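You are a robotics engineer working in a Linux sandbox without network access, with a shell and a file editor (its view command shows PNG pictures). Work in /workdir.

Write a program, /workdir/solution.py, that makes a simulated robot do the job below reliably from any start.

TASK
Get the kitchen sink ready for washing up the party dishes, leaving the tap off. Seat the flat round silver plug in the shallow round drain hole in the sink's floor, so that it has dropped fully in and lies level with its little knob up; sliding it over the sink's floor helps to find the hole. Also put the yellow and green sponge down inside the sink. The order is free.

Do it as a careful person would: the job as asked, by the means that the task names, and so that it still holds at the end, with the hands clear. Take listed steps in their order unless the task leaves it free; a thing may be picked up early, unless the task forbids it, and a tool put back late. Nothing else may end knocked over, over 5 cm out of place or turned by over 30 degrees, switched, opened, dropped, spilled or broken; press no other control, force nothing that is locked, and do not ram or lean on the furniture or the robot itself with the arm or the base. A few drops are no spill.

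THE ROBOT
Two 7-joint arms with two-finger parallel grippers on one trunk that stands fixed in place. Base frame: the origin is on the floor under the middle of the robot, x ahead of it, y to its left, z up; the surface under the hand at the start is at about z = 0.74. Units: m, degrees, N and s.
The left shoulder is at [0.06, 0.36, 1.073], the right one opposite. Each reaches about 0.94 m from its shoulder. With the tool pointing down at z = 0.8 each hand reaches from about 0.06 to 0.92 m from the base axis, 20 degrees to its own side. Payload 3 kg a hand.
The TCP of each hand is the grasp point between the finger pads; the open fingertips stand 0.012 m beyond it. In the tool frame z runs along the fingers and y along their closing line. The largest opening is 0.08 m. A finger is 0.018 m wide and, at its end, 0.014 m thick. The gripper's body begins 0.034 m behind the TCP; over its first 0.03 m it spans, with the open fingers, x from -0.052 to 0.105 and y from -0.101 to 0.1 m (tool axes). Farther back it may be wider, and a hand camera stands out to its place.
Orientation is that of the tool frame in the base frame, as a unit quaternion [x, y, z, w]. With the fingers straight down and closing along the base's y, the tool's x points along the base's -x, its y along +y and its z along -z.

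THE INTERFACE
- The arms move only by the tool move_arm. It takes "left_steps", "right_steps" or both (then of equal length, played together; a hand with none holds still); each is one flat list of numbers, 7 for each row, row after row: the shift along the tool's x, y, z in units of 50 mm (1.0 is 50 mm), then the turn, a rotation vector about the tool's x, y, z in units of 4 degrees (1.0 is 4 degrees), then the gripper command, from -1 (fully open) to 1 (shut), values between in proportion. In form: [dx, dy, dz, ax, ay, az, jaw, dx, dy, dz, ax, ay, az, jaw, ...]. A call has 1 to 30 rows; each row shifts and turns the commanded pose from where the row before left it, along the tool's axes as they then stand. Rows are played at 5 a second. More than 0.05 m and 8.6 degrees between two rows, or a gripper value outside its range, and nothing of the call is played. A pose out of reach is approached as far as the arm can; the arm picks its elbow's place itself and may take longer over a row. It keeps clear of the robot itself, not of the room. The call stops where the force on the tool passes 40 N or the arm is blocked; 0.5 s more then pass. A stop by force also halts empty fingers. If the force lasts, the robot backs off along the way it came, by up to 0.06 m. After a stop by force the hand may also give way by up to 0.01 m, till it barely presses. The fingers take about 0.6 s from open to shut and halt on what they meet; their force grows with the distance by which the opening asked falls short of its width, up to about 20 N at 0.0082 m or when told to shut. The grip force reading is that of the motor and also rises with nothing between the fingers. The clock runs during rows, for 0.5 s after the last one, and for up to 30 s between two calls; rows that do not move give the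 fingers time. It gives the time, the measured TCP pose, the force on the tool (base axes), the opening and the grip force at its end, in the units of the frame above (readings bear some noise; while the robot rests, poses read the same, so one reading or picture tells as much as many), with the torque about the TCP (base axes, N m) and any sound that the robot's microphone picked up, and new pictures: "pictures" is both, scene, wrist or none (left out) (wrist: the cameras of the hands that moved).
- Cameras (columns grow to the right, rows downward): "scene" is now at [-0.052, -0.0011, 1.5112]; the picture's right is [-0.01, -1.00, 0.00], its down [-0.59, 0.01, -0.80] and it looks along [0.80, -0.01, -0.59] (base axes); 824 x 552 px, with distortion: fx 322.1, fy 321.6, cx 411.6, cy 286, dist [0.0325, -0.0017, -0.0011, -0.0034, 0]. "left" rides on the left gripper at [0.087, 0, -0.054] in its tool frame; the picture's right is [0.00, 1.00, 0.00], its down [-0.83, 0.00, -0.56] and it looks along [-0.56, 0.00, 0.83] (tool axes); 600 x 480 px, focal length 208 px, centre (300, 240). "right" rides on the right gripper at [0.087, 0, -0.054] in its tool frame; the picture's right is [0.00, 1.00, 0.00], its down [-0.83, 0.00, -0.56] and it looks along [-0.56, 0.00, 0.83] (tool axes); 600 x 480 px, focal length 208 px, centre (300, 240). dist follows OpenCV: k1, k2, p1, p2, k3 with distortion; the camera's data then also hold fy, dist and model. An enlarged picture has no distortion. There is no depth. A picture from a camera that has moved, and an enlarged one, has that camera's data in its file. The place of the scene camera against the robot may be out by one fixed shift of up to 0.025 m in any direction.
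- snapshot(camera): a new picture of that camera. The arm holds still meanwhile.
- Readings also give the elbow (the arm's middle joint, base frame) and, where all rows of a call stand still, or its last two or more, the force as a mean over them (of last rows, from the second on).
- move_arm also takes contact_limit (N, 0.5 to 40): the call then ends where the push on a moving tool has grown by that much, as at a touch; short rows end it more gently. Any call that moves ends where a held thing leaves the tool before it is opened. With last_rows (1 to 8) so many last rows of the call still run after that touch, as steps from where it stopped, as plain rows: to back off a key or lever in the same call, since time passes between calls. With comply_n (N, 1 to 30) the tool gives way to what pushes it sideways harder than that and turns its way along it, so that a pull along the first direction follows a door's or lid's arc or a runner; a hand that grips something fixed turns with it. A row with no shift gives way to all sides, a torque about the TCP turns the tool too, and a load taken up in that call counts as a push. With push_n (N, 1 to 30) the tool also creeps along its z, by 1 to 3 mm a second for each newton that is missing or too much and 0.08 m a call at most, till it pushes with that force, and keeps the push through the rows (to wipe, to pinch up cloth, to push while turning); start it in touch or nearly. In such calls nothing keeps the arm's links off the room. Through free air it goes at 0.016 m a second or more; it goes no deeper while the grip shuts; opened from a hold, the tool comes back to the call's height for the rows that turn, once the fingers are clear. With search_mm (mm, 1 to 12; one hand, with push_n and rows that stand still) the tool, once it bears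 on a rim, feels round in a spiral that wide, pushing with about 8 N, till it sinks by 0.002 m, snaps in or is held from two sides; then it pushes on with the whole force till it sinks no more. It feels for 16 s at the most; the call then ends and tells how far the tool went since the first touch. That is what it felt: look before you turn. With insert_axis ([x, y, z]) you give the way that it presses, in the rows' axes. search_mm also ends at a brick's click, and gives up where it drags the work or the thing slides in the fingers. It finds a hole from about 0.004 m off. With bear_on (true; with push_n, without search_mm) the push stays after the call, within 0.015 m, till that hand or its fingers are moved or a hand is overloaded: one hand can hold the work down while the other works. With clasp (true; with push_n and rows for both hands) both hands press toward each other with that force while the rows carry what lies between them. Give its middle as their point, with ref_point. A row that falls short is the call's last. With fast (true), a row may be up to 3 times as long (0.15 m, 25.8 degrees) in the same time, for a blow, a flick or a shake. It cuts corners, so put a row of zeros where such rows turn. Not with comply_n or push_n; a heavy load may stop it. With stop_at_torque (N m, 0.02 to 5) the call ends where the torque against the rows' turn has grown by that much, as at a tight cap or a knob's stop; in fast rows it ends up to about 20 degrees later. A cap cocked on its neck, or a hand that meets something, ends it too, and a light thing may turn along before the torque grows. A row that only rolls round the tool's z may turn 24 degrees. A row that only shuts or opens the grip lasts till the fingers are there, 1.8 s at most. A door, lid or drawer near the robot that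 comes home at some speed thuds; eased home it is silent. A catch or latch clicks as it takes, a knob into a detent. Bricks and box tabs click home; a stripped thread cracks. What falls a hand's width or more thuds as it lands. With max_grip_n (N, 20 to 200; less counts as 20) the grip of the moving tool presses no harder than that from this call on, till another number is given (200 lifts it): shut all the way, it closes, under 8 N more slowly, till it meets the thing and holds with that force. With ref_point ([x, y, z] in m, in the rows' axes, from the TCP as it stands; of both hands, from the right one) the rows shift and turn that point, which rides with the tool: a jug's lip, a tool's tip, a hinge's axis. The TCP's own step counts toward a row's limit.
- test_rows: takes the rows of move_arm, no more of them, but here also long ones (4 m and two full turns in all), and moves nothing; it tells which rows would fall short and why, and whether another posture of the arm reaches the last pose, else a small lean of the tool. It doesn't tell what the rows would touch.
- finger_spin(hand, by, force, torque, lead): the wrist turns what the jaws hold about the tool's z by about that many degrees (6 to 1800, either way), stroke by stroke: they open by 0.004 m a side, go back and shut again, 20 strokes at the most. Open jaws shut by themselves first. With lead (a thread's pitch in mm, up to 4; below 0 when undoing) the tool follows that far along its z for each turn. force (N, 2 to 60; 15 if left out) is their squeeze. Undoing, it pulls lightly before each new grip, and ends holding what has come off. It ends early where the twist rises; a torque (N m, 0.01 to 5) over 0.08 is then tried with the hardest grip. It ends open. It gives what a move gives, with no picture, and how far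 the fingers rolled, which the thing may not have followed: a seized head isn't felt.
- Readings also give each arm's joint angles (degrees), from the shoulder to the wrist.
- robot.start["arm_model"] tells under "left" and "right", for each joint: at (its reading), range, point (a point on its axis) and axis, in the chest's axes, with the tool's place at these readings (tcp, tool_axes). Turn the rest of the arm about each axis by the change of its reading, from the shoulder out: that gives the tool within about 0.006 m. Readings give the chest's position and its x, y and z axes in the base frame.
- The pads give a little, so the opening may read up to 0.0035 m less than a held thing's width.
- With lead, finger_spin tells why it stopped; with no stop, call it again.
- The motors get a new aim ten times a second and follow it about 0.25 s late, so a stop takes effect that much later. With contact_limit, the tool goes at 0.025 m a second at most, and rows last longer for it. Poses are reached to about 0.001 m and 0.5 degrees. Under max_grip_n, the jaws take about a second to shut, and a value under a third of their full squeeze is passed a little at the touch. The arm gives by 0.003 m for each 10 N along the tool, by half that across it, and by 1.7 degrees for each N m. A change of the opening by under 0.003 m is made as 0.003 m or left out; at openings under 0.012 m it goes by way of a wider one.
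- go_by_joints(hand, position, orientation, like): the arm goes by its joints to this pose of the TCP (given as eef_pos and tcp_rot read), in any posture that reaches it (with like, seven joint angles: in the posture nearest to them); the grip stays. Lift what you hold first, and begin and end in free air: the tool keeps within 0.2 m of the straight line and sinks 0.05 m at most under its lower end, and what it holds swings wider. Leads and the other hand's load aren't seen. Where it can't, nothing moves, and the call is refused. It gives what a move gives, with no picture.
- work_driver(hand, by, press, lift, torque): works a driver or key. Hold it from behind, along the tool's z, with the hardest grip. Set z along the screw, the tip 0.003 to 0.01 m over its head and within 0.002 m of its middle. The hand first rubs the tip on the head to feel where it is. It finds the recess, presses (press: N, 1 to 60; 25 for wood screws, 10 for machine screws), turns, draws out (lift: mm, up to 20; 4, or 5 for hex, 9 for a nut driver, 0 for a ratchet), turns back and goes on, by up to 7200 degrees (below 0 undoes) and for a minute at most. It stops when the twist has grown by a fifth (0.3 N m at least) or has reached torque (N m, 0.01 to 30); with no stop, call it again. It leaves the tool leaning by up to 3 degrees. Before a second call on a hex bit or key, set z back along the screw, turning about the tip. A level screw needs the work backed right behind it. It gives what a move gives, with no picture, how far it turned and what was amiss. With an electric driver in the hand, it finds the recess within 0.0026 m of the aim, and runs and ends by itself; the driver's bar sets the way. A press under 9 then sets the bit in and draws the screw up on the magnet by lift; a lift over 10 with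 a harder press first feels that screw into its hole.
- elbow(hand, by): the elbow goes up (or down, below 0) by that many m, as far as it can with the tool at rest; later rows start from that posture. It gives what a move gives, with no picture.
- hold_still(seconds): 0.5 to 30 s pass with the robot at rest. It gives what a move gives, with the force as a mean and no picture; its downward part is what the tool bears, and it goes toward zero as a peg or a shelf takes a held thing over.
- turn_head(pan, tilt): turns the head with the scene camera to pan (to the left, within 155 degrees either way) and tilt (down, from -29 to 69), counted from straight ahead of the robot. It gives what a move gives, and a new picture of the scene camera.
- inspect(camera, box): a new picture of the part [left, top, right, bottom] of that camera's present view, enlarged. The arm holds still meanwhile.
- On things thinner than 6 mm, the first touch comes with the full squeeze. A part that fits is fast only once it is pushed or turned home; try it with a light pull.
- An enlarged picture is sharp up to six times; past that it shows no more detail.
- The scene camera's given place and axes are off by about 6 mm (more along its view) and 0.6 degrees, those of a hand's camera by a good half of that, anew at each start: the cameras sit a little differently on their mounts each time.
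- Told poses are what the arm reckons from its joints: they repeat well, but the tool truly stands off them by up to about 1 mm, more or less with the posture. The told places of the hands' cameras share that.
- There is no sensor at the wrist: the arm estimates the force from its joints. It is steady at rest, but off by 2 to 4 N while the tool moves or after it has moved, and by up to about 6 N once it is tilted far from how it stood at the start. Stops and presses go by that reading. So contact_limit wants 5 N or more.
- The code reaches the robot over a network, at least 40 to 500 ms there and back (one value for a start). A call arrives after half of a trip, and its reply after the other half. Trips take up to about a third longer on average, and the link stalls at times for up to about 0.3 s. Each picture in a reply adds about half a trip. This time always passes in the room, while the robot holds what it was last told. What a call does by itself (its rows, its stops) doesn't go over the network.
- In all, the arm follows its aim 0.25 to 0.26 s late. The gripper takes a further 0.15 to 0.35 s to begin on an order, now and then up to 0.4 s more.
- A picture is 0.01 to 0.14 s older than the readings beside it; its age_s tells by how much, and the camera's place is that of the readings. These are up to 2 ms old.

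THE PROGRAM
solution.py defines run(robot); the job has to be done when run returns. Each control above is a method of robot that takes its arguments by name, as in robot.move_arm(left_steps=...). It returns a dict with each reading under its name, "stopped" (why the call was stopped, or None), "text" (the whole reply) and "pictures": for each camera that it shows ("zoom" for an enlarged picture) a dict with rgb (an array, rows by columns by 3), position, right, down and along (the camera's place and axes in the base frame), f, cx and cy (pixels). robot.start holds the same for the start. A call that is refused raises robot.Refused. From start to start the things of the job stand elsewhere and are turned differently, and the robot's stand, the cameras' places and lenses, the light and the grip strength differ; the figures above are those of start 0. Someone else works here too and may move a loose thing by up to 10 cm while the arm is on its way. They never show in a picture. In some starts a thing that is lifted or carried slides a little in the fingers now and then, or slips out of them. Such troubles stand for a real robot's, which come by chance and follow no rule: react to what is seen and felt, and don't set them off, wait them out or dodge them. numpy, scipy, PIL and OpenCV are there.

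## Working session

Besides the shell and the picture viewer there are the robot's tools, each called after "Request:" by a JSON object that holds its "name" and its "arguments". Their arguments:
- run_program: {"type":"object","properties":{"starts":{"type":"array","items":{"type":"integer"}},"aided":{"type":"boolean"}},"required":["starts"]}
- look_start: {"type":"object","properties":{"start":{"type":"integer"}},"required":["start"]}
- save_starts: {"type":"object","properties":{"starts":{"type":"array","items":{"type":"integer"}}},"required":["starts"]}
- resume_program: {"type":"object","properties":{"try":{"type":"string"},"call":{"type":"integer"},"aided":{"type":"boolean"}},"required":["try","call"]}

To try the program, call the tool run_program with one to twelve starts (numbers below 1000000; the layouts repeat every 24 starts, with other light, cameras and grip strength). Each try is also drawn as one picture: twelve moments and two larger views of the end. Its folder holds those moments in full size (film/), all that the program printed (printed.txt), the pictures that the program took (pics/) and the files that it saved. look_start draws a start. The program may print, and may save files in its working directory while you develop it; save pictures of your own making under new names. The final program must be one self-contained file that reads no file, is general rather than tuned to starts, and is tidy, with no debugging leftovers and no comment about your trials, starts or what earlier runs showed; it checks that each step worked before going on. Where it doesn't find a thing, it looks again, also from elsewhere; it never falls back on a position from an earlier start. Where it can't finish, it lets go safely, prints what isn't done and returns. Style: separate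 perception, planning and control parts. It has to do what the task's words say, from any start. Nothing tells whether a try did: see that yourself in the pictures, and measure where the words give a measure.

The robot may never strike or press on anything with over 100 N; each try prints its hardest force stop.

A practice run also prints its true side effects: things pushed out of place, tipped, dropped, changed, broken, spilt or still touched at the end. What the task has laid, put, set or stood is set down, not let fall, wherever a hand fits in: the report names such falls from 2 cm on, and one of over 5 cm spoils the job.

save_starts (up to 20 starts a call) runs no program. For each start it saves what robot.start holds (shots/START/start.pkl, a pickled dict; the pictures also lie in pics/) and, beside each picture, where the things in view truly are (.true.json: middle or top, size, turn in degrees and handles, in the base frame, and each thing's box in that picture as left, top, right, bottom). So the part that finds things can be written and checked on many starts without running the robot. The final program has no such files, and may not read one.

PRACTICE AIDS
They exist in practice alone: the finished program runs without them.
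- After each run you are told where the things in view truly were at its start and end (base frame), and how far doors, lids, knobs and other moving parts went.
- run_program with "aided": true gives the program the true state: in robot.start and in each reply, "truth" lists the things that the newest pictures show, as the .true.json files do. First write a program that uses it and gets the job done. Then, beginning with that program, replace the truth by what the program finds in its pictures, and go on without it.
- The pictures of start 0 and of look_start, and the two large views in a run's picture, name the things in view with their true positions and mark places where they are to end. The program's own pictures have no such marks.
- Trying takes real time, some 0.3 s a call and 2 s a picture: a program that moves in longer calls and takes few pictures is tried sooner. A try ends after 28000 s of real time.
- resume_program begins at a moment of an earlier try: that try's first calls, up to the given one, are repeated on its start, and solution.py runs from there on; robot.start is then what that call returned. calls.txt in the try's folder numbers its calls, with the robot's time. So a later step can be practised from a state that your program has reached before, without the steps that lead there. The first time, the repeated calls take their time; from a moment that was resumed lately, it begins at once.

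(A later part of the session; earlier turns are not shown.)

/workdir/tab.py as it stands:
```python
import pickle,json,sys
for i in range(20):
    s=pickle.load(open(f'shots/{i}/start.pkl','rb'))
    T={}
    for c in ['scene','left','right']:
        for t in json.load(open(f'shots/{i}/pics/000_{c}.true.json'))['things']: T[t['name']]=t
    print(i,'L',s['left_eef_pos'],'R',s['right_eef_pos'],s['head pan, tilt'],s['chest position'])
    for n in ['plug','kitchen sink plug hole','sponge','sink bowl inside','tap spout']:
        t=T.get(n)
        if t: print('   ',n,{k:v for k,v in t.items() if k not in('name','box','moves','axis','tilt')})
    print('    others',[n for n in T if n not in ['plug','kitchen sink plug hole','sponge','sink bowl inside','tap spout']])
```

View /tmp/sc0.png

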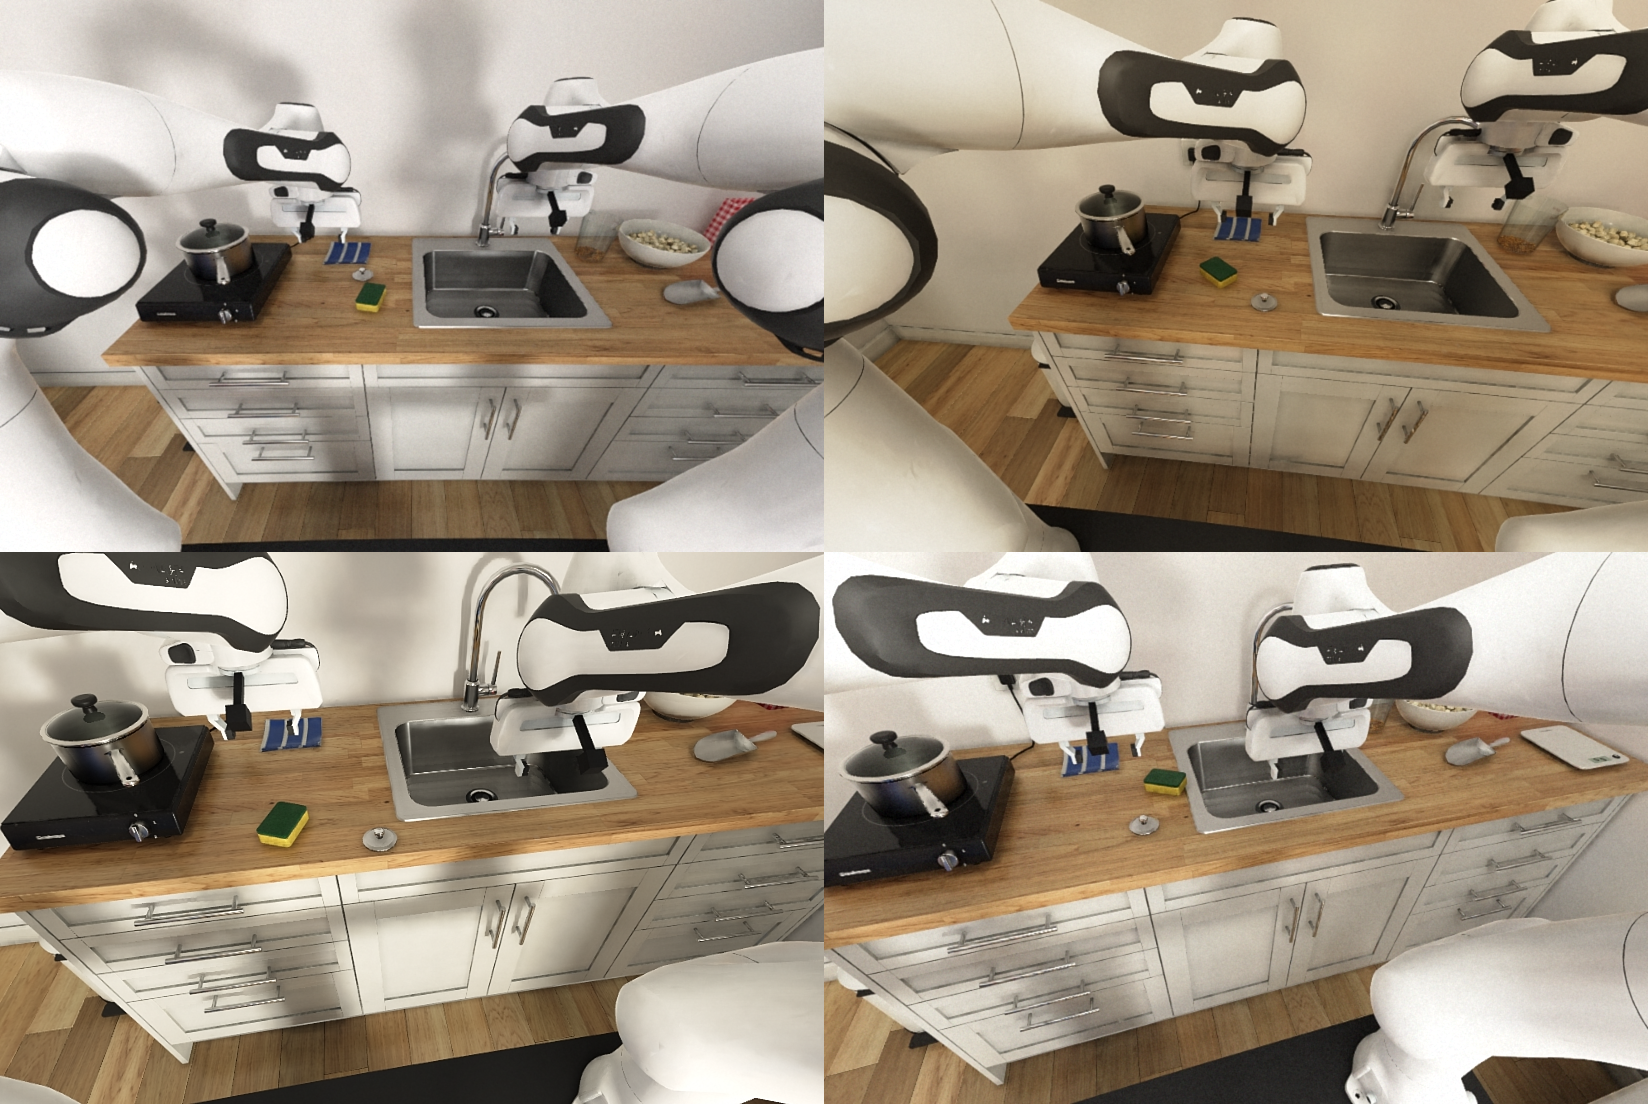

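View /tmp/sc1.png

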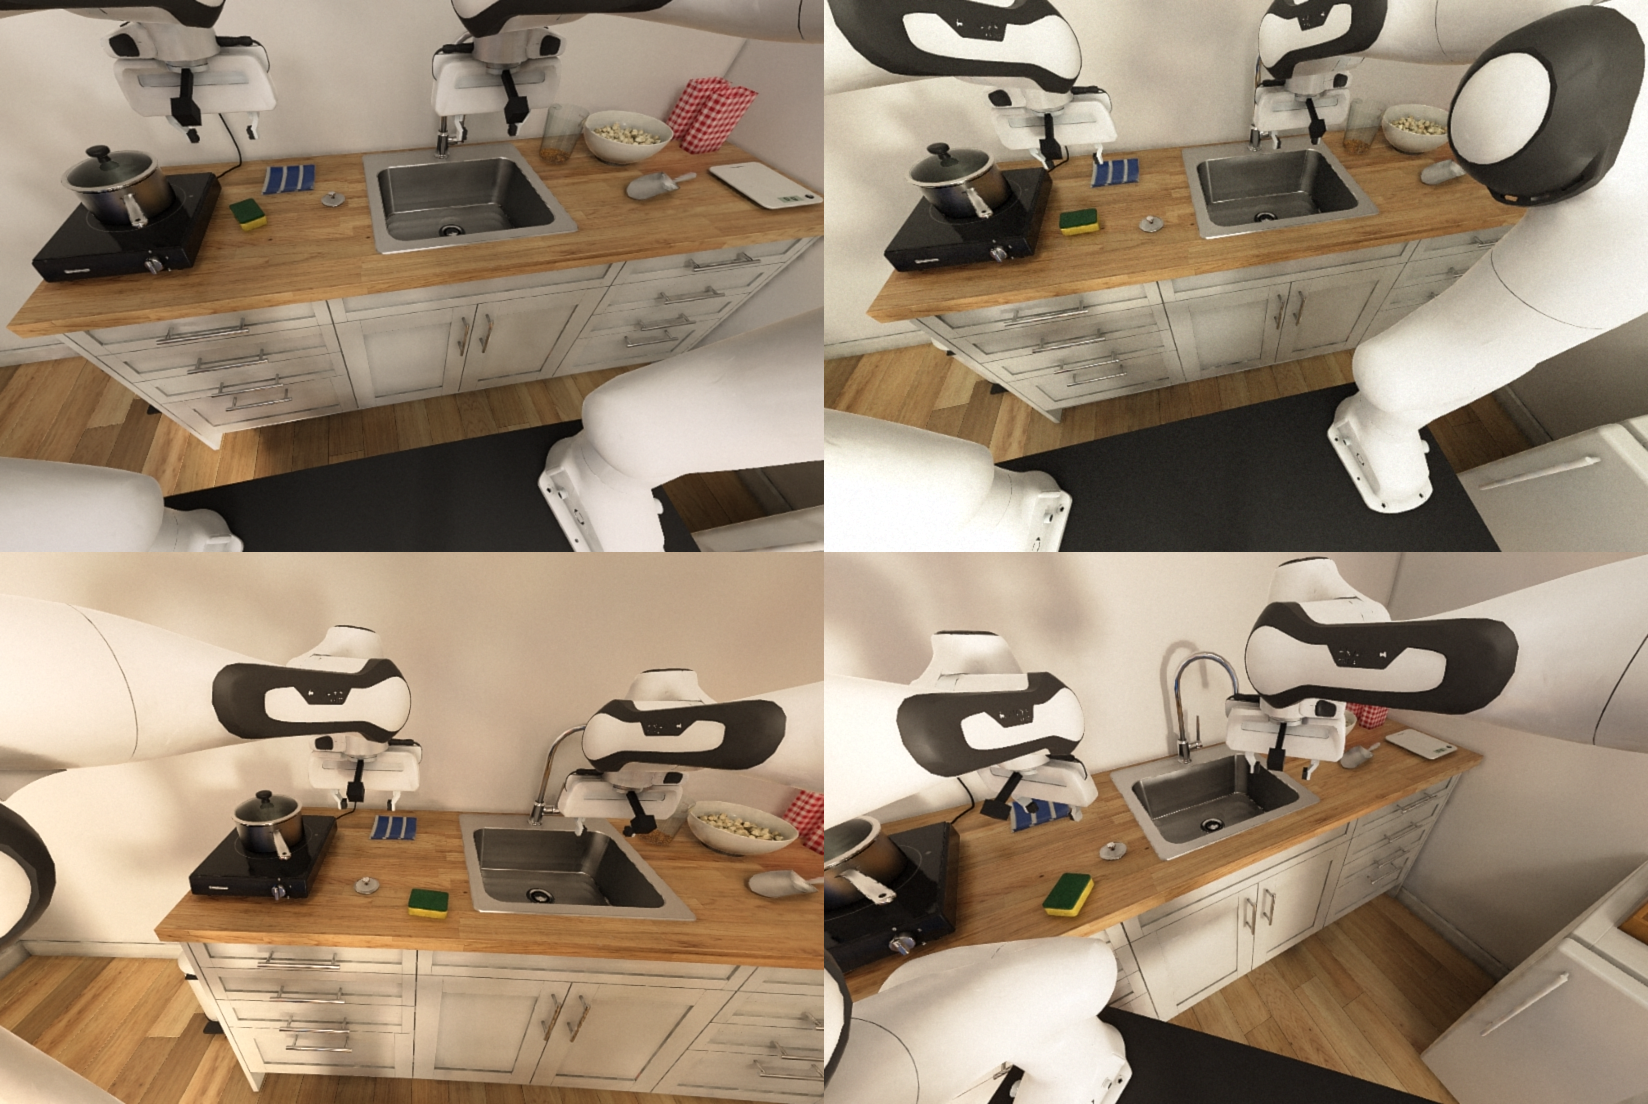

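Request:
{"name": "save_starts", "arguments": {"starts": [20,21,22,23,24,31,42,55]}}

```text
shots/20: start.pkl, pics/000_scene.true.json, pics/000_right.true.json, pics/000_left.true.json
shots/21: start.pkl, pics/000_scene.true.json, pics/000_right.true.json, pics/000_left.true.json
shots/22: start.pkl, pics/000_scene.true.json, pics/000_right.true.json, pics/000_left.true.json
shots/23: start.pkl, pics/000_scene.true.json, pics/000_right.true.json, pics/000_left.true.json
shots/24: start.pkl, pics/000_scene.true.json, pics/000_right.true.json, pics/000_left.true.json
shots/31: start.pkl, pics/000_scene.true.json, pics/000_right.true.json, pics/000_left.true.json
shots/42: start.pkl, pics/000_scene.true.json, pics/000_right.true.json, pics/000_left.true.json
shots/55: start.pkl, pics/000_scene.true.json, pics/000_right.true.json, pics/000_left.true.json
```

```bash
cd /workdir; sed -i 's/for i in range(20)/for i in map(int,sys.argv[1:])/' tab.py; python3 tab.py 20 21 22 23 24 31 42 55 | cut -c1-230; python3 - <<'E'
import cv2,numpy as np
ims=[cv2.imread(f'shots/{i}/pics/000_{c}.png') for i in (7,18,3) for c in ('left','right')]
cv2.imwrite('/tmp/w.png',np.vstack([np.hstack(ims[0::2]),np.hstack(ims[1::2])]))
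E
```

```text
20 L [0.5992, 0.1645, 1.1463] R [0.4792, -0.4013, 1.2082] [-14.4, 53.3] [-0.0001, -0.0001, 1.073]
    plug {'centre': [0.612, -0.006, 0.923], 'size': [0.068, 0.068, 0.027], 'yaw': 57.0, 'foot_top_z': [0.91, 0.937], 'handles': [[0.612, -0.006, 0.932]]}
    kitchen sink plug hole {'top': [0.823, -0.39, 0.74], 'size': [0.024, 0.024], 'yaw': -90.0}
    sponge {'centre': [0.709, 0.13, 0.926], 'corners': [[0.68, 0.175, 0.913], [0.656, 0.12, 0.913], [0.738, 0.085, 0.927], [0.762, 0.14, 0.913]], 'top_z': 0.942}
    sink bowl inside {'top': [0.793, -0.39, 0.74], 'size': [0.436, 0.346], 'yaw': -90.0}
    others ['induction plate heat dial', 'saucepan', 'saucepan lid', 'induction plate', 'top left drawer', 'dish cloth']
21 L [0.6069, 0.1865, 1.222] R [0.5017, -0.3464, 1.1267] [1.7, 46.0] [0.0002, 0.0001, 1.073]
    plug {'centre': [0.622, 0.021, 0.923], 'size': [0.068, 0.068, 0.027], 'yaw': 173.0, 'foot_top_z': [0.91, 0.937], 'handles': [[0.622, 0.021, 0.932]]}
    kitchen sink plug hole {'top': [0.823, -0.39, 0.74], 'size': [0.024, 0.024], 'yaw': -90.0}
    sponge {'centre': [0.83, 0.201, 0.926], 'corners': [[0.821, 0.254, 0.913], [0.785, 0.172, 0.913], [0.839, 0.148, 0.913], [0.876, 0.23, 0.927]], 'top_z': 0.942}
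    sink bowl inside {'top': [0.793, -0.39, 0.74], 'size': [0.436, 0.346], 'yaw': -90.0}
    others ['induction plate heat dial', 'saucepan lid', 'saucepan', 'induction plate']
22 L [0.5168, 0.0915, 1.1353] R [0.6018, -0.3022, 1.1494] [-8.3, 50.7] [0.0002, -0.0001, 1.073]
    plug {'centre': [0.645, -0.021, 0.923], 'size': [0.068, 0.068, 0.027], 'yaw': 89.0, 'foot_top_z': [0.91, 0.937], 'handles': [[0.645, -0.021, 0.932]]}
    kitchen sink plug hole {'top': [0.823, -0.34, 0.74], 'size': [0.024, 0.024], 'yaw': -90.0}
    sponge {'centre': [0.689, 0.239, 0.926], 'corners': [[0.674, 0.291, 0.939], [0.635, 0.245, 0.927], [0.704, 0.187, 0.913], [0.743, 0.233, 0.927]], 'top_z': 0.942}
    sink bowl inside {'top': [0.793, -0.34, 0.74], 'size': [0.436, 0.346], 'yaw': -90.0}
    tap spout {'centre': [0.989, -0.407, 1.182], 'handles': [[0.933, -0.505, 1.146]], 'pivot': [1.028, -0.34, 1.002], 'now': 60.0, 'shut_open': [0.0, 60.0]}
    others ['induction plate heat dial']
23 L [0.5738, 0.0953, 1.1534] R [0.5311, -0.3499, 1.1725] [-6.9, 38.3] [-0.0, -0.0001, 1.0731]
    plug {'centre': [0.824, -0.034, 0.923], 'size': [0.068, 0.068, 0.027], 'yaw': -115.0, 'foot_top_z': [0.91, 0.937], 'handles': [[0.824, -0.034, 0.932]]}
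    kitchen sink plug hole {'top': [0.823, -0.34, 0.74], 'size': [0.024, 0.024], 'yaw': -90.0}
    sponge {'centre': [0.523, 0.042, 0.926], 'corners': [[0.567, 0.073, 0.927], [0.477, 0.071, 0.939], [0.479, 0.011, 0.927], [0.569, 0.013, 0.913]], 'top_z': 0.942}
    sink bowl inside {'top': [0.793, -0.34, 0.74], 'size': [0.436, 0.346], 'yaw': -90.0}
    others ['induction plate heat dial', 'saucepan', 'saucepan lid']
24 L [0.6185, 0.1792, 1.1474] R [0.4704, -0.2308, 1.2021] [-22.3, 49.9] [0.0, 0.0, 1.0729]
    plug {'centre': [0.815, 0.141, 0.923], 'size': [0.068, 0.068, 0.027], 'yaw': 96.0, 'foot_top_z': [0.91, 0.937], 'handles': [[0.815, 0.141, 0.932]]}
    kitchen sink plug hole {'top': [0.823, -0.29, 0.74], 'size': [0.024, 0.024], 'yaw': -90.0}
    sponge {'centre': [0.682, 0.1, 0.926], 'corners': [[0.645, 0.139, 0.939], [0.632, 0.08, 0.913], [0.719, 0.061, 0.913], [0.732, 0.12, 0.913]], 'top_z': 0.942}
    sink bowl inside {'top': [0.793, -0.29, 0.74], 'size': [0.436, 0.346], 'yaw': -90.0}
    others ['induction plate heat dial', 'saucepan', 'saucepan lid', 'dish cloth', 'induction plate', 'top left drawer']
31 L [0.3908, 0.4628, 1.1799] R [0.4847, 0.0243, 1.1797] [23.2, 43.0] [-0.0001, 0.0001, 1.0731]
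    plug {'centre': [0.458, 0.489, 0.923], 'size': [0.068, 0.068, 0.027], 'yaw': -148.0, 'foot_top_z': [0.91, 0.937], 'handles': [[0.458, 0.489, 0.932]]}
    kitchen sink plug hole {'top': [0.822, 0.341, 0.74], 'size': [0.024, 0.024], 'yaw': -45.0}
    sponge {'centre': [0.3, 0.499, 0.926], 'corners': [[0.251, 0.522, 0.913], [0.26, 0.463, 0.927], [0.349, 0.476, 0.939], [0.34, 0.535, 0.913]], 'top_z': 0.942}
    sink bowl inside {'top': [0.801, 0.32, 0.74], 'size': [0.436, 0.346], 'yaw': -45.0}
    others ['induction plate heat dial']
42 L [0.6547, 0.2132, 1.1293] R [0.5148, -0.352, 1.1719] [10.3, 44.3] [-0.0001, 0.0, 1.0732]
    plug {'centre': [0.931, -0.047, 0.923], 'size': [0.068, 0.068, 0.027], 'yaw': 98.0, 'foot_top_z': [0.91, 0.937], 'handles': [[0.931, -0.047, 0.932]]}
    kitchen sink plug hole {'top': [0.823, -0.39, 0.74], 'size': [0.024, 0.024], 'yaw': -90.0}
    sponge {'centre': [0.778, 0.208, 0.926], 'corners': [[0.787, 0.261, 0.913], [0.733, 0.237, 0.913], [0.769, 0.155, 0.939], [0.823, 0.179, 0.913]], 'top_z': 0.942}
    sink bowl inside {'top': [0.793, -0.39, 0.74], 'size': [0.436, 0.346], 'yaw': -90.0}
    others ['induction plate heat dial', 'saucepan lid', 'saucepan', 'induction plate', 'top left drawer', 'dish cloth', 'induction plate cord']
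55 L [0.4076, 0.528, 1.123] R [0.4834, 0.0407, 1.1504] [30.8, 44.0] [-0.0001, -0.0001, 1.0731]
    plug {'centre': [0.458, 0.489, 0.923], 'size': [0.068, 0.068, 0.027], 'yaw': -148.0, 'foot_top_z': [0.91, 0.937], 'handles': [[0.458, 0.489, 0.932]]}
    kitchen sink plug hole {'top': [0.822, 0.341, 0.74], 'size': [0.024, 0.024], 'yaw': -45.0}
    sponge {'centre': [0.3, 0.499, 0.926], 'corners': [[0.251, 0.522, 0.913], [0.26, 0.463, 0.927], [0.349, 0.476, 0.939], [0.34, 0.535, 0.913]], 'top_z': 0.942}
    sink bowl inside {'top': [0.801, 0.32, 0.74], 'size': [0.436, 0.346], 'yaw': -45.0}
    others ['dish cloth', 'top left drawer']
```

View /tmp/w.png

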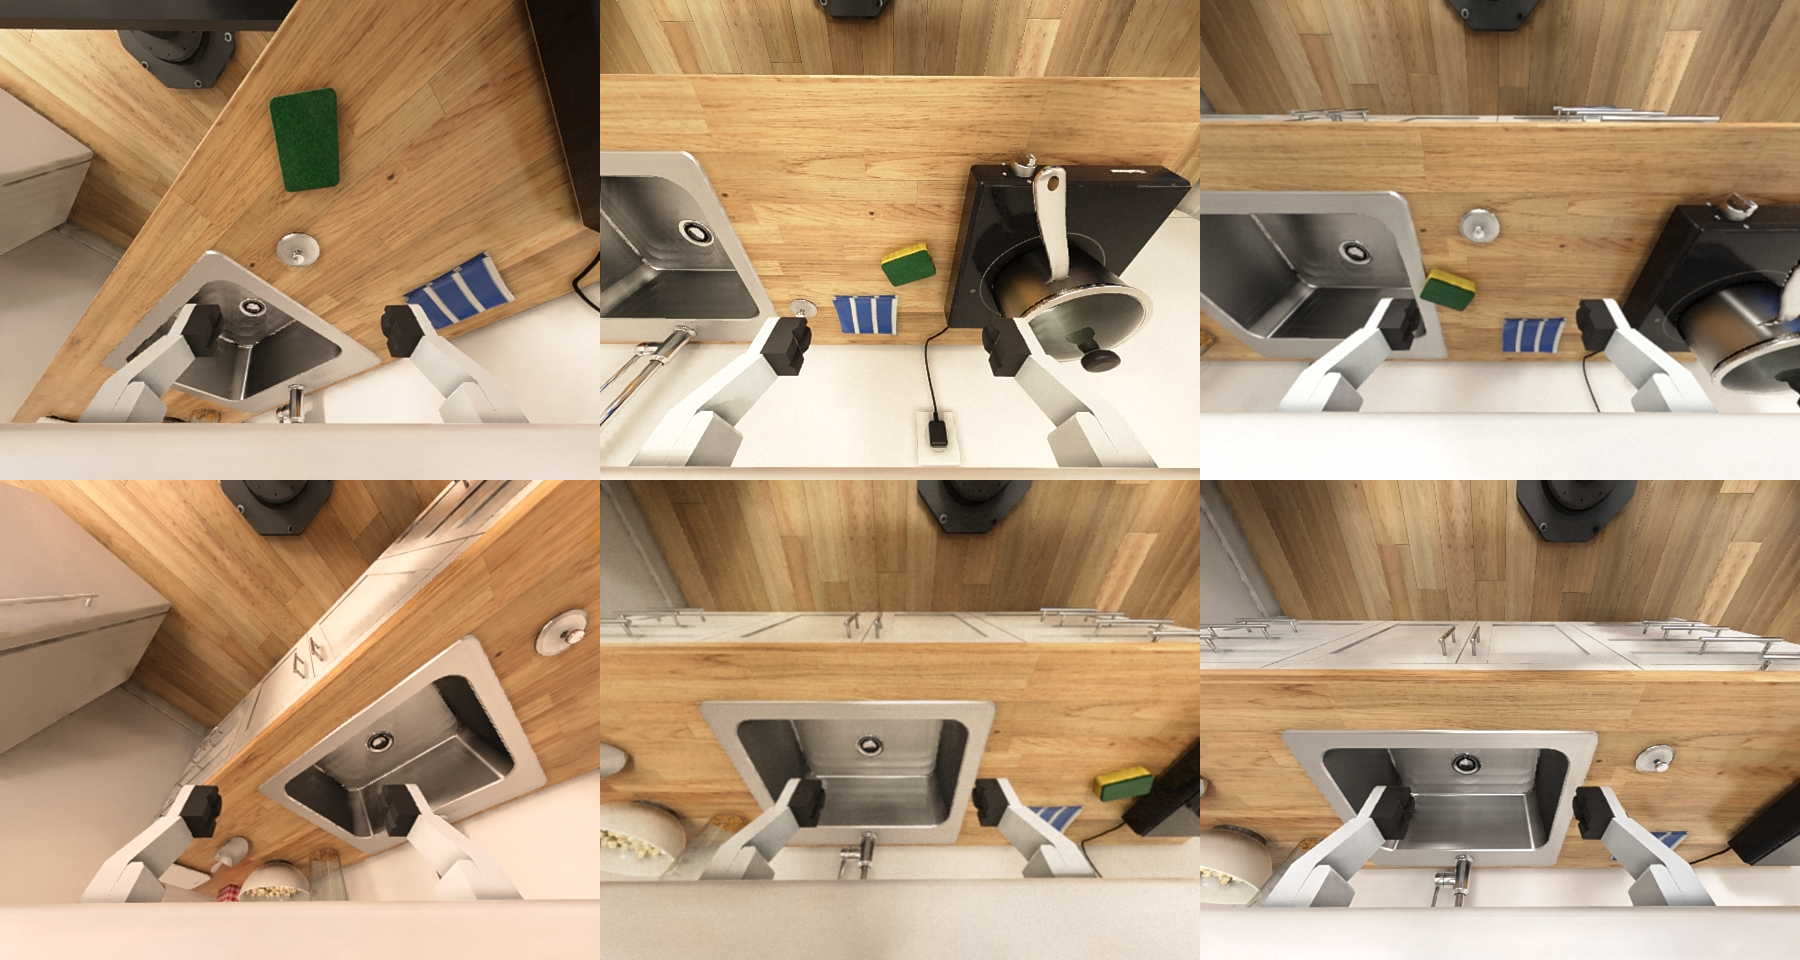

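```bash
cd /workdir; mkdir -p dev; cat > dev/base.py <<'E'
import numpy as np, cv2, pickle
from scipy.spatial.transform import Rotation as Rot
DOWN=np.diag([-1.,1.,-1.])
def down(yaw,tilt=0): return Rot.from_euler('z',yaw,degrees=True).as_matrix()@Rot.from_euler('y',-tilt,degrees=True).as_matrix()@DOWN
class H:
    def __init__(s,robot): s.r=robot; s.last=robot.start; s.jaw={'left':-1,'right':-1}
    def pose(s,h): return np.array(s.last[h+'_eef_pos']),Rot.from_quat(s.last[h+'_tcp_rot']).as_matrix()
    def show(s,h,tag=''):
        l=s.last; print(tag,'t',l['time'],l[h+'_eef_pos'],l[h+'_tcp_rot'],'F',l[h+'_force'],'w',l[h+'_gripper_width'],l[h+'_finger_force'],'q',l[h+'_joint angles'],l['stopped'])
    def rows(s,h,p,R,step=0.03,ang=7):
        p0,R0=s.pose(h); p=np.array(p,float); R=R0 if R is None else R
        rv=Rot.from_matrix(R0.T@R).as_rotvec()
        n=int(max(1,np.ceil(np.linalg.norm(p-p0)/step),np.ceil(np.degrees(np.linalg.norm(rv))/ang)))
        out=[]
        for i in range(n):
            Ri=R0@Rot.from_rotvec(rv*i/n).as_matrix()
            out.append(list(Ri.T@(p-p0)/n/0.05)+list(np.degrees(rv)/n/4)+[s.jaw[h]])
        return out
    def go(s,h,p,R=None,step=0.03,tag='',**k):
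        rows=s.rows(h,p,R,step)
        for i in range(0,len(rows),30):
            s.last=s.r.move_arm(**{h+'_steps':[float(x) for r in rows[i:i+30] for x in r]},**k)
        s.show(h,tag+' go %s'%np.round(p,4)); return s.last
    def still(s,h,n=1,tag='',**k):
        s.last=s.r.move_arm(**{h+'_steps':[0,0,0,0,0,0,s.jaw[h]]*n},**k); s.show(h,tag); return s.last
    def grip(s,h,j,**k): s.jaw[h]=j; return s.still(h,1,'grip %s'%j,**k)
def proj(c,P):
    d=np.array(P)-c['position']; z=d@c['along']; return np.array([c['cx']+c['f']*(d@c['right'])/z,c['cy']+c['f']*(d@c['down'])/z])
def truth(rep,name):
    for t in rep['truth']:
        if t['name']==name: return t
E
cat dev/base.py > solution.py; cat >> solution.py <<'E'
def zoom(robot,h,P,half):
    c=robot.snapshot(camera=h)['pictures'][h]
    u,v=proj(c,P); z=(np.array(P)-c['position'])@c['along']; r=half*c['f']/z
    rep=robot.inspect(camera=h,box=[int(u-r),int(v-r),int(u+r),int(v+r)])
    z=rep['pictures']['zoom']; print('zoom',[int(u-r),int(v-r),int(u+r),int(v+r)],{k:(v if k!='rgb' else v.shape) for k,v in z.items()})
    return rep
def run(robot):
    h=H(robot)
    print(type(robot.start['truth']))
    plug=np.array(truth(robot.start,'plug')['centre']); drain=np.array(truth(robot.start,'kitchen sink plug hole')['top'])
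    h.go('left',[0.4,0.45,1.25],down(0))
    h.go('right',[plug[0],plug[1],1.05],down(0))
    print(h.last['text'])
    rep=zoom(robot,'right',plug,0.06); print(rep['text'], rep.keys())
    h.go('right',[plug[0],plug[1],0.97],down(0))
    zoom(robot,'right',plug,0.06)
    h.go('right',[plug[0],plug[1],0.933],down(0),step=0.01)
    zoom(robot,'right',plug,0.06)
    h.grip('right',1); print(h.last['text'])
    zoom(robot,'right',plug,0.06)
    h.go('right',[plug[0],plug[1],0.98],down(0),step=0.01)
    zoom(robot,'right',plug+[0,0,0.047],0.06)
    h.go('right',[drain[0]-0.03,drain[1],0.98],down(0))
    zoom(robot,'right',drain,0.08)
    h.go('right',[drain[0],drain[1],0.87],down(0))
    zoom(robot,'right',drain,0.08)
    h.go('right',[drain[0],drain[1],0.80],down(0))
    zoom(robot,'right',drain,0.08)
    h.go('right',[drain[0],drain[1],0.745],down(0),step=0.005,contact_limit=6); print(h.last['text'])
    zoom(robot,'right',drain,0.06)
    h.still('right',5,'push',push_n=8); print(h.last['text'])
    h.grip('right',-0.2)
    h.go('right',[drain[0],drain[1],0.82],down(0),step=0.01)
    h.grip('right',-1)
    zoom(robot,'right',drain,0.06)
    robot.snapshot(camera='scene')
E
```

```text
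(no output)
```

Request:
{"name": "run_program", "arguments": {"starts": [1], "aided": true}}

```text
start 1: the program ran to its end; ended at 33 s after 35 calls; force stops 0; side effects: none; picture: runs/003_start1/film.png
truly, at the start (base frame, m): plug middle [0.597, 0.01, 0.923], turned -18.0 degrees; kitchen sink plug hole top [0.823, -0.39, 0.74], turned -90.0 degrees; sponge middle [0.693, 0.14, 0.926]; sink bowl inside top [0.793, -0.39, 0.74], turned -90.0 degrees; induction plate heat dial middle [0.577, 0.36, 0.947], turned to 210.0 degrees (shut 210.0, open 0.0); tap spout middle [0.989, -0.457, 1.182], turned to 60.0 degrees (shut 0.0, open 60.0)
truly, at the end (base frame, m): plug middle [0.596, 0.01, 0.923], turned -19.0 degrees; kitchen sink plug hole top [0.823, -0.39, 0.74], turned -90.0 degrees; sponge middle [0.693, 0.14, 0.926]; sink bowl inside top [0.793, -0.39, 0.74], turned -90.0 degrees; tap lever middle [1.028, -0.45, 0.982], turned to 0.0 degrees (shut 0.0, open 40.0); induction plate heat dial middle [0.577, 0.36, 0.947], turned to 210.0 degrees (shut 210.0, open 0.0); tap spout middle [0.989, -0.457, 1.182], turned to 60.0 degrees (shut 0.0, open 60.0); saucepan lid middle [0.773, 0.44, 1.09], turned -150.0 degrees; saucepan middle [0.701, 0.398, 1.024], turned -150.0 degrees; measuring jug middle [0.965, -0.76, 0.982], turned 0.0 degrees
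truly, parts that move: induction plate heat dial turns from 210 (shut) to 0 (open) degrees: 210 at the start, 210 to 210 on the way, 210 at the end; tap spout turns from 0 (shut) to 60 (open) degrees: 60 at the start, 60 to 60 on the way, 60 at the end; top left drawer slides from 0 (shut) to 475 (open) mm: 0 at the start, 0 to 0 on the way, 0 at the end; second left drawer slides from 0 (shut) to 475 (open) mm: 0 at the start, 0 to 0 on the way, 0 at the end; tap lever turns from 0 (shut) to 40 (open) degrees: 0 at the start, 0 to 0 on the way, 0 at the end
3, 62.7, -3.9, 52.1, -0.6]
right_elbow: [0.381, -0.3801, 1.1299]
right joints allow a turn about the tool's z of: [130.0, -220.0]
chest position: [0.0001, 0.0002, 1.0731]
chest axes: [[1.0, 0.0, 0.0], [0.0, 1.0, 0.0], [0.0, 0.0, 1.0]]
head pan, tilt: [5.6, 38.8]
stopped in row 12 (right hand): the force on the tool changed by as much as was asked; the commanded pose now lies on the row's line, as far along as the tool got
zoom [179, 189, 422, 433] {'position': array([ 0.7359, -0.3904,  0.805 ]), 'right': array([ 3.0e-04,  1.0e+00, -1.6e-03]), 'down': array([8.258e-01, 6.000e-04, 5.640e-01]), 'along': array([ 0.564 , -0.0015, -0.8258]), 'f': 410.0, 'cx': 299.0, 'cy': 100.3, 'age_s': 0.017, 'rgb': (480, 600, 3)}
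push t 27.0 [0.8226, -0.3903, 0.7524] [0.0, 1.0, 0.0, 0.0] F [-4.9, 0.0, 8.1] w 0.0 26.7 q [-4.4, 65.4, 3.3, 62.6, -3.9, 52.1, -0.6] None
time: 27.0
left_eef_pos: [0.399, 0.4499, 1.2507]
left_tcp_rot: [0.0, 1.0, -0.001, 0.001]
left_force: [-0.2, 0.3, -0.7]
left_mean force: [-0.21, 0.24, -0.72]
left_ft_torque: [-0.07, -0.05, -0.03]
left_gripper_width: 0.0801
left_finger_force: 0.1
left_joint angles: [12.3, -39.1, -18.3, 126.3, -11.3, 91.2, -2.3]
left_elbow: [-0.0701, 0.4149, 1.368]
right_eef_pos: [0.8226, -0.3903, 0.7524]
right_tcp_rot: [0.0, 1.0, 0.0, 0.0]
right_force: [-4.9, 0.0, 8.1]
right_mean force: [-4.39, -0.06, 7.1]
right_ft_torque: [-0.05, 0.05, 0.09]
right_gripper_width: 0.0
right_finger_force: 26.7
right_joint angles: [-4.4, 65.4, 3.3, 62.6, -3.9, 52.1, -0.6]
right_elbow: [0.381, -0.3801, 1.1299]
right joints allow a turn about the tool's z of: [130.0, -220.0]
chest position: [-0.0002, 0.0003, 1.0731]
chest axes: [[1.0, 0.0, 0.0003], [0.0, 1.0, -0.0001], [-0.0003, 0.0001, 1.0]]
head pan, tilt: [5.6, 38.8]
grip -0.2 t 28.6 [0.8227, -0.3902, 0.7524] [0.0, 1.0, 0.0, 0.0] F [-0.7, -0.7, 2.6] w 0.0477 0.0 q [-4.4, 65.3, 3.3, 62.7, -3.9, 52.1, -0.6] None
 go [ 0.823 -0.39   0.82 ] t 30.8 [0.822, -0.3898, 0.8148] [0.0, 1.0, -0.001, -0.003] F [-0.6, 0.0, -1.3] w 0.0477 0.0 q [-4.5, 58.1, 3.4, 66.2, -3.6, 56.2, -0.6] None
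grip -1 t 32.0 [0.8219, -0.3898, 0.8162] [0.0, 1.0, -0.001, -0.003] F [0.0, -1.3, -0.7] w 0.0795 0.0 q [-4.5, 58.0, 3.4, 66.2, -3.6, 56.2, -0.6] None
zoom [220, 159, 380, 320] {'position': array([ 0.7357, -0.3903,  0.8695]), 'right': array([ 1.0e-04,  1.0e+00, -2.3e-03]), 'down': array([0.829 , 0.0012, 0.5591]), 'along': array([ 0.5591, -0.002 , -0.829 ]), 'f': 621.4, 'cx': 300.0, 'cy': 241.5, 'age_s': 0.018, 'rgb': (480, 600, 3)}
```

```bash
cd /workdir; ls runs/003_start1 runs/003_start1/*/; cat runs/003_start1/calls.txt | cut -c1-160; grep -v -E '^(left_|right_|chest|head|time)' runs/003_start1/printed.txt | cut -c1-330
```

```text
runs/003_start1:
calls.txt
film
film.png
pics
printed.txt
solution.py

runs/003_start1/film/:
00_0s.png
01_7s.png
02_7s.png
03_12s.png
04_18s.png
05_18s.png
06_25s.png
07_25s.png
08_31s.png
09_32s.png
10_32s.png
11_33s.png

runs/003_start1/pics/:
000_left.json
000_left.png
000_right.json
000_right.png
000_scene.json
000_scene.png
004_right.json
004_right.png
005_zoom.json
005_zoom.png
007_right.json
007_right.png
008_zoom.json
008_zoom.png
010_right.json
010_right.png
011_zoom.json
011_zoom.png
014_right.json
014_right.png
015_zoom.json
015_zoom.png
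017_right.json
017_right.png
018_zoom.json
018_zoom.png
021_right.json
021_right.png
022_zoom.json
022_zoom.png
024_right.json
024_right.png
025_zoom.json
025_zoom.png
027_right.json
027_right.png
028_zoom.json
028_zoom.png
031_right.json
031_right.png
032_zoom.json
032_zoom.png
038_right.json
038_right.png
039_zoom.json
039_zoom.png
040_scene.json
040_scene.png
1 3.4 s move_arm
2 6.8 s move_arm
3 7.0 s snapshot
4 7.1 s inspect
5 8.4 s move_arm
6 8.5 s snapshot
7 8.7 s inspect
8 10.3 s move_arm
9 10.4 s snapshot
10 10.6 s inspect
11 12.1 s move_arm
12 12.2 s snapshot
13 12.4 s inspect
14 14.0 s move_arm
15 14.1 s snapshot
16 14.3 s inspect
17 18.0 s move_arm
18 18.1 s snapshot
19 18.3 s inspect
20 19.9 s move_arm
21 20.1 s snapshot
22 20.2 s inspect
23 21.5 s move_arm
24 21.6 s snapshot
25 21.8 s inspect
26 25.0 s move_arm
27 25.1 s snapshot
28 25.3 s inspect
29 27.0 s move_arm
30 28.6 s move_arm
31 30.8 s move_arm
32 32.0 s move_arm
33 32.1 s snapshot
34 32.3 s inspect
35 32.5 s snapshot
<class 'list'>
 go [0.4  0.45 1.25] t 3.4 [0.3992, 0.4501, 1.2508] [0.001, 1.0, -0.002, 0.002] F [-0.8, -0.2, -0.8] w 0.0801 0.0 q [12.4, -39.2, -18.4, 126.3, -11.3, 91.2, -2.4] None
 go [0.597 0.01  1.05 ] t 6.8 [0.5981, 0.0107, 1.0506] [0.001, 1.0, -0.001, 0.0] F [-1.2, -1.7, -1.8] w 0.0801 0.1 q [20.4, 20.1, 16.4, 95.3, -6.2, 65.6, 38.5] None
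right joints allow a turn about the tool's z of: [80.0, -270.0]
zoom [236, 144, 363, 270] {'position': array([0.5113, 0.0105, 1.1034]), 'right': array([ 7.0e-04,  1.0e+00, -1.9e-03]), 'down': array([8.259e-01, 6.000e-04, 5.637e-01]), 'along': array([ 0.5637, -0.0019, -0.8259]), 'f': 794.0, 'cx': 301.9, 'cy': 365.7, 'age_s': 0.021, 'rgb': (480, 600, 3)}
3.81 times; it has an f, cx and cy of its own dict_keys(['stopped', 'text', '3.81 times; it has an f, cx and cy of its own', 'truth', 'pictures'])
 go [0.597 0.01  0.97 ] t 8.4 [0.5968, 0.01, 0.9702] [0.0, 1.0, 0.0, 0.0] F [-1.1, -1.7, -0.7] w 0.0801 0.1 q [20.8, 24.4, 15.5, 101.3, -7.7, 55.3, 39.5] None
zoom [205, 168, 396, 359] {'position': array([0.5104, 0.0095, 1.0227]), 'right': array([ 3.0e-04,  1.0e+00, -1.2e-03]), 'down': array([8.257e-01, 5.000e-04, 5.641e-01]), 'along': array([ 0.5641, -0.0011, -0.8257]), 'f': 523.8, 'cx': 298.7, 'cy': 180.9, 'age_s': 0.036, 'rgb': (480, 600, 3)}
 go [0.597 0.01  0.933] t 10.3 [0.5969, 0.0102, 0.9323] [0.0, 1.0, 0.0, 0.0] F [-0.7, -1.1, -0.1] w 0.0801 0.0 q [21.3, 27.3, 14.9, 102.7, -8.8, 51.1, 40.1] None
zoom [176, 190, 425, 439] {'position': array([0.5108, 0.0095, 0.9854]), 'right': array([ 4.0e-04,  1.0e+00, -1.2e-03]), 'down': array([8.259e-01, 3.000e-04, 5.639e-01]), 'along': array([ 0.5639, -0.0013, -0.8259]), 'f': 401.8, 'cx': 299.0, 'cy': 96.4, 'age_s': 0.015, 'rgb': (480, 600, 3)}
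grip 1 t 12.1 [0.597, 0.0099, 0.9327] [0.0, 1.0, 0.0, 0.0] F [-1.7, -1.2, -1.0] w 0.0198 34.3 q [21.2, 27.3, 14.9, 102.7, -8.7, 51.1, 40.1] None
right joints allow a turn about the tool's z of: [90.0, -270.0]
zoom [176, 190, 426, 439] {'position': array([0.5108, 0.0095, 0.9854]), 'right': array([ 6.0e-04,  1.0e+00, -1.2e-03]), 'down': array([8.258e-01, 2.000e-04, 5.639e-01]), 'along': array([ 0.5639, -0.0014, -0.8258]), 'f': 401.8, 'cx': 298.1, 'cy': 96.4, 'age_s': 0.027, 'rgb': (480, 600, 3)}
 go [0.597 0.01  0.98 ] t 14.0 [0.5967, 0.01, 0.9803] [0.0, 1.0, 0.0, 0.001] F [-0.8, -1.8, -1.7] w 0.0 26.5 q [20.9, 23.6, 15.5, 100.9, -7.4, 56.5, 39.2] stopped in row 5 (right hand): the held thing left the tool; the commanded pose is now the measured one
zoom [177, 190, 426, 439] {'position': array([0.5104, 0.0093, 1.0326]), 'right': array([ 7.0e-04,  1.0e+00, -1.6e-03]), 'down': array([8.257e-01, 4.000e-04, 5.642e-01]), 'along': array([ 0.5642, -0.0017, -0.8257]), 'f': 401.8, 'cx': 297.1, 'cy': 96.4, 'age_s': 0.019, 'rgb': (480, 600, 3)}
 go [ 0.793 -0.39   0.98 ] t 18.0 [0.7928, -0.3902, 0.9809] [0.0, 1.0, 0.001, 0.0] F [-0.5, -0.5, -0.9] w 0.0 26.4 q [-5.8, 38.6, 4.7, 75.6, -3.1, 66.0, -0.9] None
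zoom [246, 139, 354, 247] {'position': array([ 0.7061, -0.3908,  1.0329]), 'right': array([ 3.0e-04,  1.0e+00, -1.4e-03]), 'down': array([8.261e-01, 5.000e-04, 5.635e-01]), 'along': array([ 0.5635, -0.0014, -0.8261]), 'f': 926.3, 'cx': 300.0, 'cy': 448.9, 'age_s': 0.026, 'rgb': (480, 600, 3)}
 go [ 0.823 -0.39   0.87 ] t 19.9 [0.8228, -0.3908, 0.8697] [0.0, 1.0, 0.0, 0.0] F [-1.1, -0.4, 0.5] w 0.0 27.0 q [-4.9, 52.9, 3.9, 67.2, -3.7, 60.0, -0.6] None
zoom [218, 124, 385, 291] {'position': array([ 0.7362, -0.3911,  0.9223]), 'right': array([ 5.0e-04,  1.0e+00, -1.7e-03]), 'down': array([8.259e-01, 5.000e-04, 5.638e-01]), 'along': array([ 0.5638, -0.0017, -0.8259]), 'f': 599.0, 'cx': 295.7, 'cy': 333.4, 'age_s': 0.022, 'rgb': (480, 600, 3)}
 go [ 0.823 -0.39   0.8  ] t 21.5 [0.8238, -0.3902, 0.8008] [0.0, 1.0, 0.0, 0.001] F [-3.2, -0.5, 0.7] w 0.0 26.5 q [-4.6, 59.8, 3.6, 65.3, -3.8, 54.9, -0.5] None
zoom [183, 132, 418, 368] {'position': array([ 0.7371, -0.3903,  0.8527]), 'right': array([ 4.0e-04,  1.0e+00, -1.6e-03]), 'down': array([8.260e-01, 5.000e-04, 5.638e-01]), 'along': array([ 0.5638, -0.0016, -0.826 ]), 'f': 423.9, 'cx': 299.0, 'cy': 219.7, 'age_s': 0.027, 'rgb': (480, 600, 3)}
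 go [ 0.823 -0.39   0.745] t 25.0 [0.8225, -0.3904, 0.7524] [0.0, 1.0, 0.0, 0.0] F [-0.6, -0.3, 1.0] w 0.0 26.2 q [-4.4, 65.3, 3.3, 62.7, -3.9, 52.1, -0.6] stopped in row 12 (right hand): the force on the tool changed by as much as was asked; the commanded pose now lies on the row's line, as far along as the tool got
right joints allow a turn about the tool's z of: [130.0, -220.0]
stopped in row 12 (right hand): the force on the tool changed by as much as was asked; the commanded pose now lies on the row's line, as far along as the tool got
zoom [179, 189, 422, 433] {'position': array([ 0.7359, -0.3904,  0.805 ]), 'right': array([ 3.0e-04,  1.0e+00, -1.6e-03]), 'down': array([8.258e-01, 6.000e-04, 5.640e-01]), 'along': array([ 0.564 , -0.0015, -0.8258]), 'f': 410.0, 'cx': 299.0, 'cy': 100.3, 'age_s': 0.017, 'rgb': (480, 600, 3)}
push t 27.0 [0.8226, -0.3903, 0.7524] [0.0, 1.0, 0.0, 0.0] F [-4.9, 0.0, 8.1] w 0.0 26.7 q [-4.4, 65.4, 3.3, 62.6, -3.9, 52.1, -0.6] None
right joints allow a turn about the tool's z of: [130.0, -220.0]
grip -0.2 t 28.6 [0.8227, -0.3902, 0.7524] [0.0, 1.0, 0.0, 0.0] F [-0.7, -0.7, 2.6] w 0.0477 0.0 q [-4.4, 65.3, 3.3, 62.7, -3.9, 52.1, -0.6] None
 go [ 0.823 -0.39   0.82 ] t 30.8 [0.822, -0.3898, 0.8148] [0.0, 1.0, -0.001, -0.003] F [-0.6, 0.0, -1.3] w 0.0477 0.0 q [-4.5, 58.1, 3.4, 66.2, -3.6, 56.2, -0.6] None
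grip -1 t 32.0 [0.8219, -0.3898, 0.8162] [0.0, 1.0, -0.001, -0.003] F [0.0, -1.3, -0.7] w 0.0795 0.0 q [-4.5, 58.0, 3.4, 66.2, -3.6, 56.2, -0.6] None
zoom [220, 159, 380, 320] {'position': array([ 0.7357, -0.3903,  0.8695]), 'right': array([ 1.0e-04,  1.0e+00, -2.3e-03]), 'down': array([0.829 , 0.0012, 0.5591]), 'along': array([ 0.5591, -0.002 , -0.829 ]), 'f': 621.4, 'cx': 300.0, 'cy': 241.5, 'age_s': 0.018, 'rgb': (480, 600, 3)}
```

View /workdir/runs/003_start1/film.png

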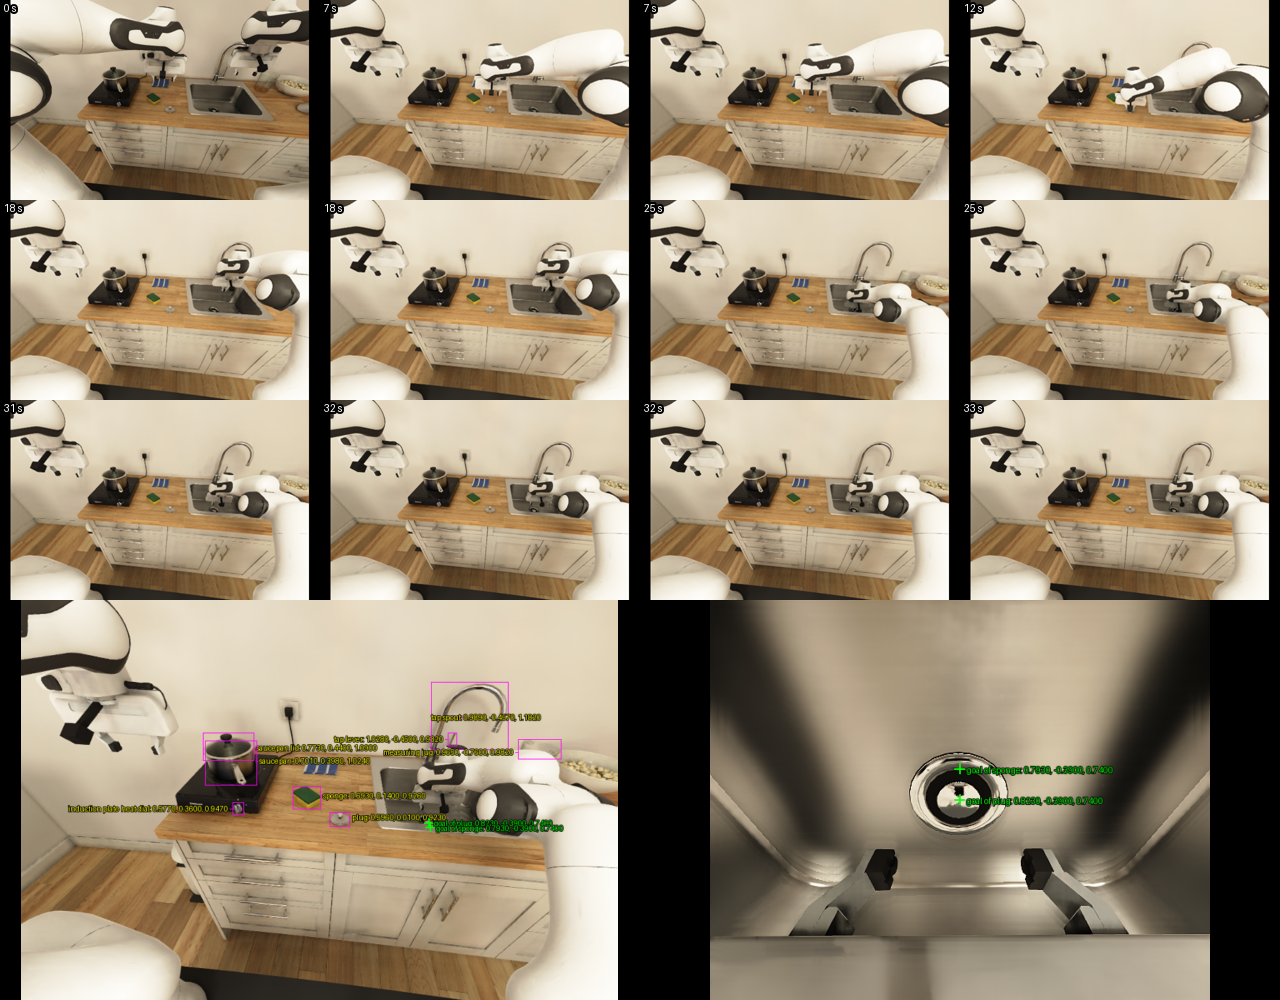

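```bash
cd /workdir; cat > dev/mont.py <<'E'
import cv2,numpy as np,sys
def mont(files,out,cols=3,w=600,h=480):
    ims=[]
    for f in files:
        im=cv2.imread(f) if isinstance(f,str) else f
        s=min(w/im.shape[1],h/im.shape[0]); im=cv2.resize(im,None,fx=s,fy=s,interpolation=cv2.INTER_AREA if s<1 else cv2.INTER_CUBIC)
        t=np.zeros((h,w,3),np.uint8); t[:im.shape[0],:im.shape[1]]=im[:h,:w]
        if isinstance(f,str): cv2.putText(t,'/'.join(f.split('/')[-3::2]),(4,14),0,0.45,(0,0,255),1)
        ims.append(t)
    while len(ims)%cols: ims.append(np.zeros((h,w,3),np.uint8))
    cv2.imwrite(out,np.vstack([np.hstack(ims[i:i+cols]) for i in range(0,len(ims),cols)]))
if __name__=='__main__':
    a=sys.argv[1:]; cols=3; w=600
    if a[0].isdigit(): cols=int(a.pop(0))
    if a[0].isdigit(): w=int(a.pop(0))
    mont(a,'/tmp/m.png',cols,w,w*4//5)
E
P=runs/003_start1/pics; python3 dev/mont.py $P/{005,008,011,015,028,039}_zoom.png
```

```text
(no output)
```

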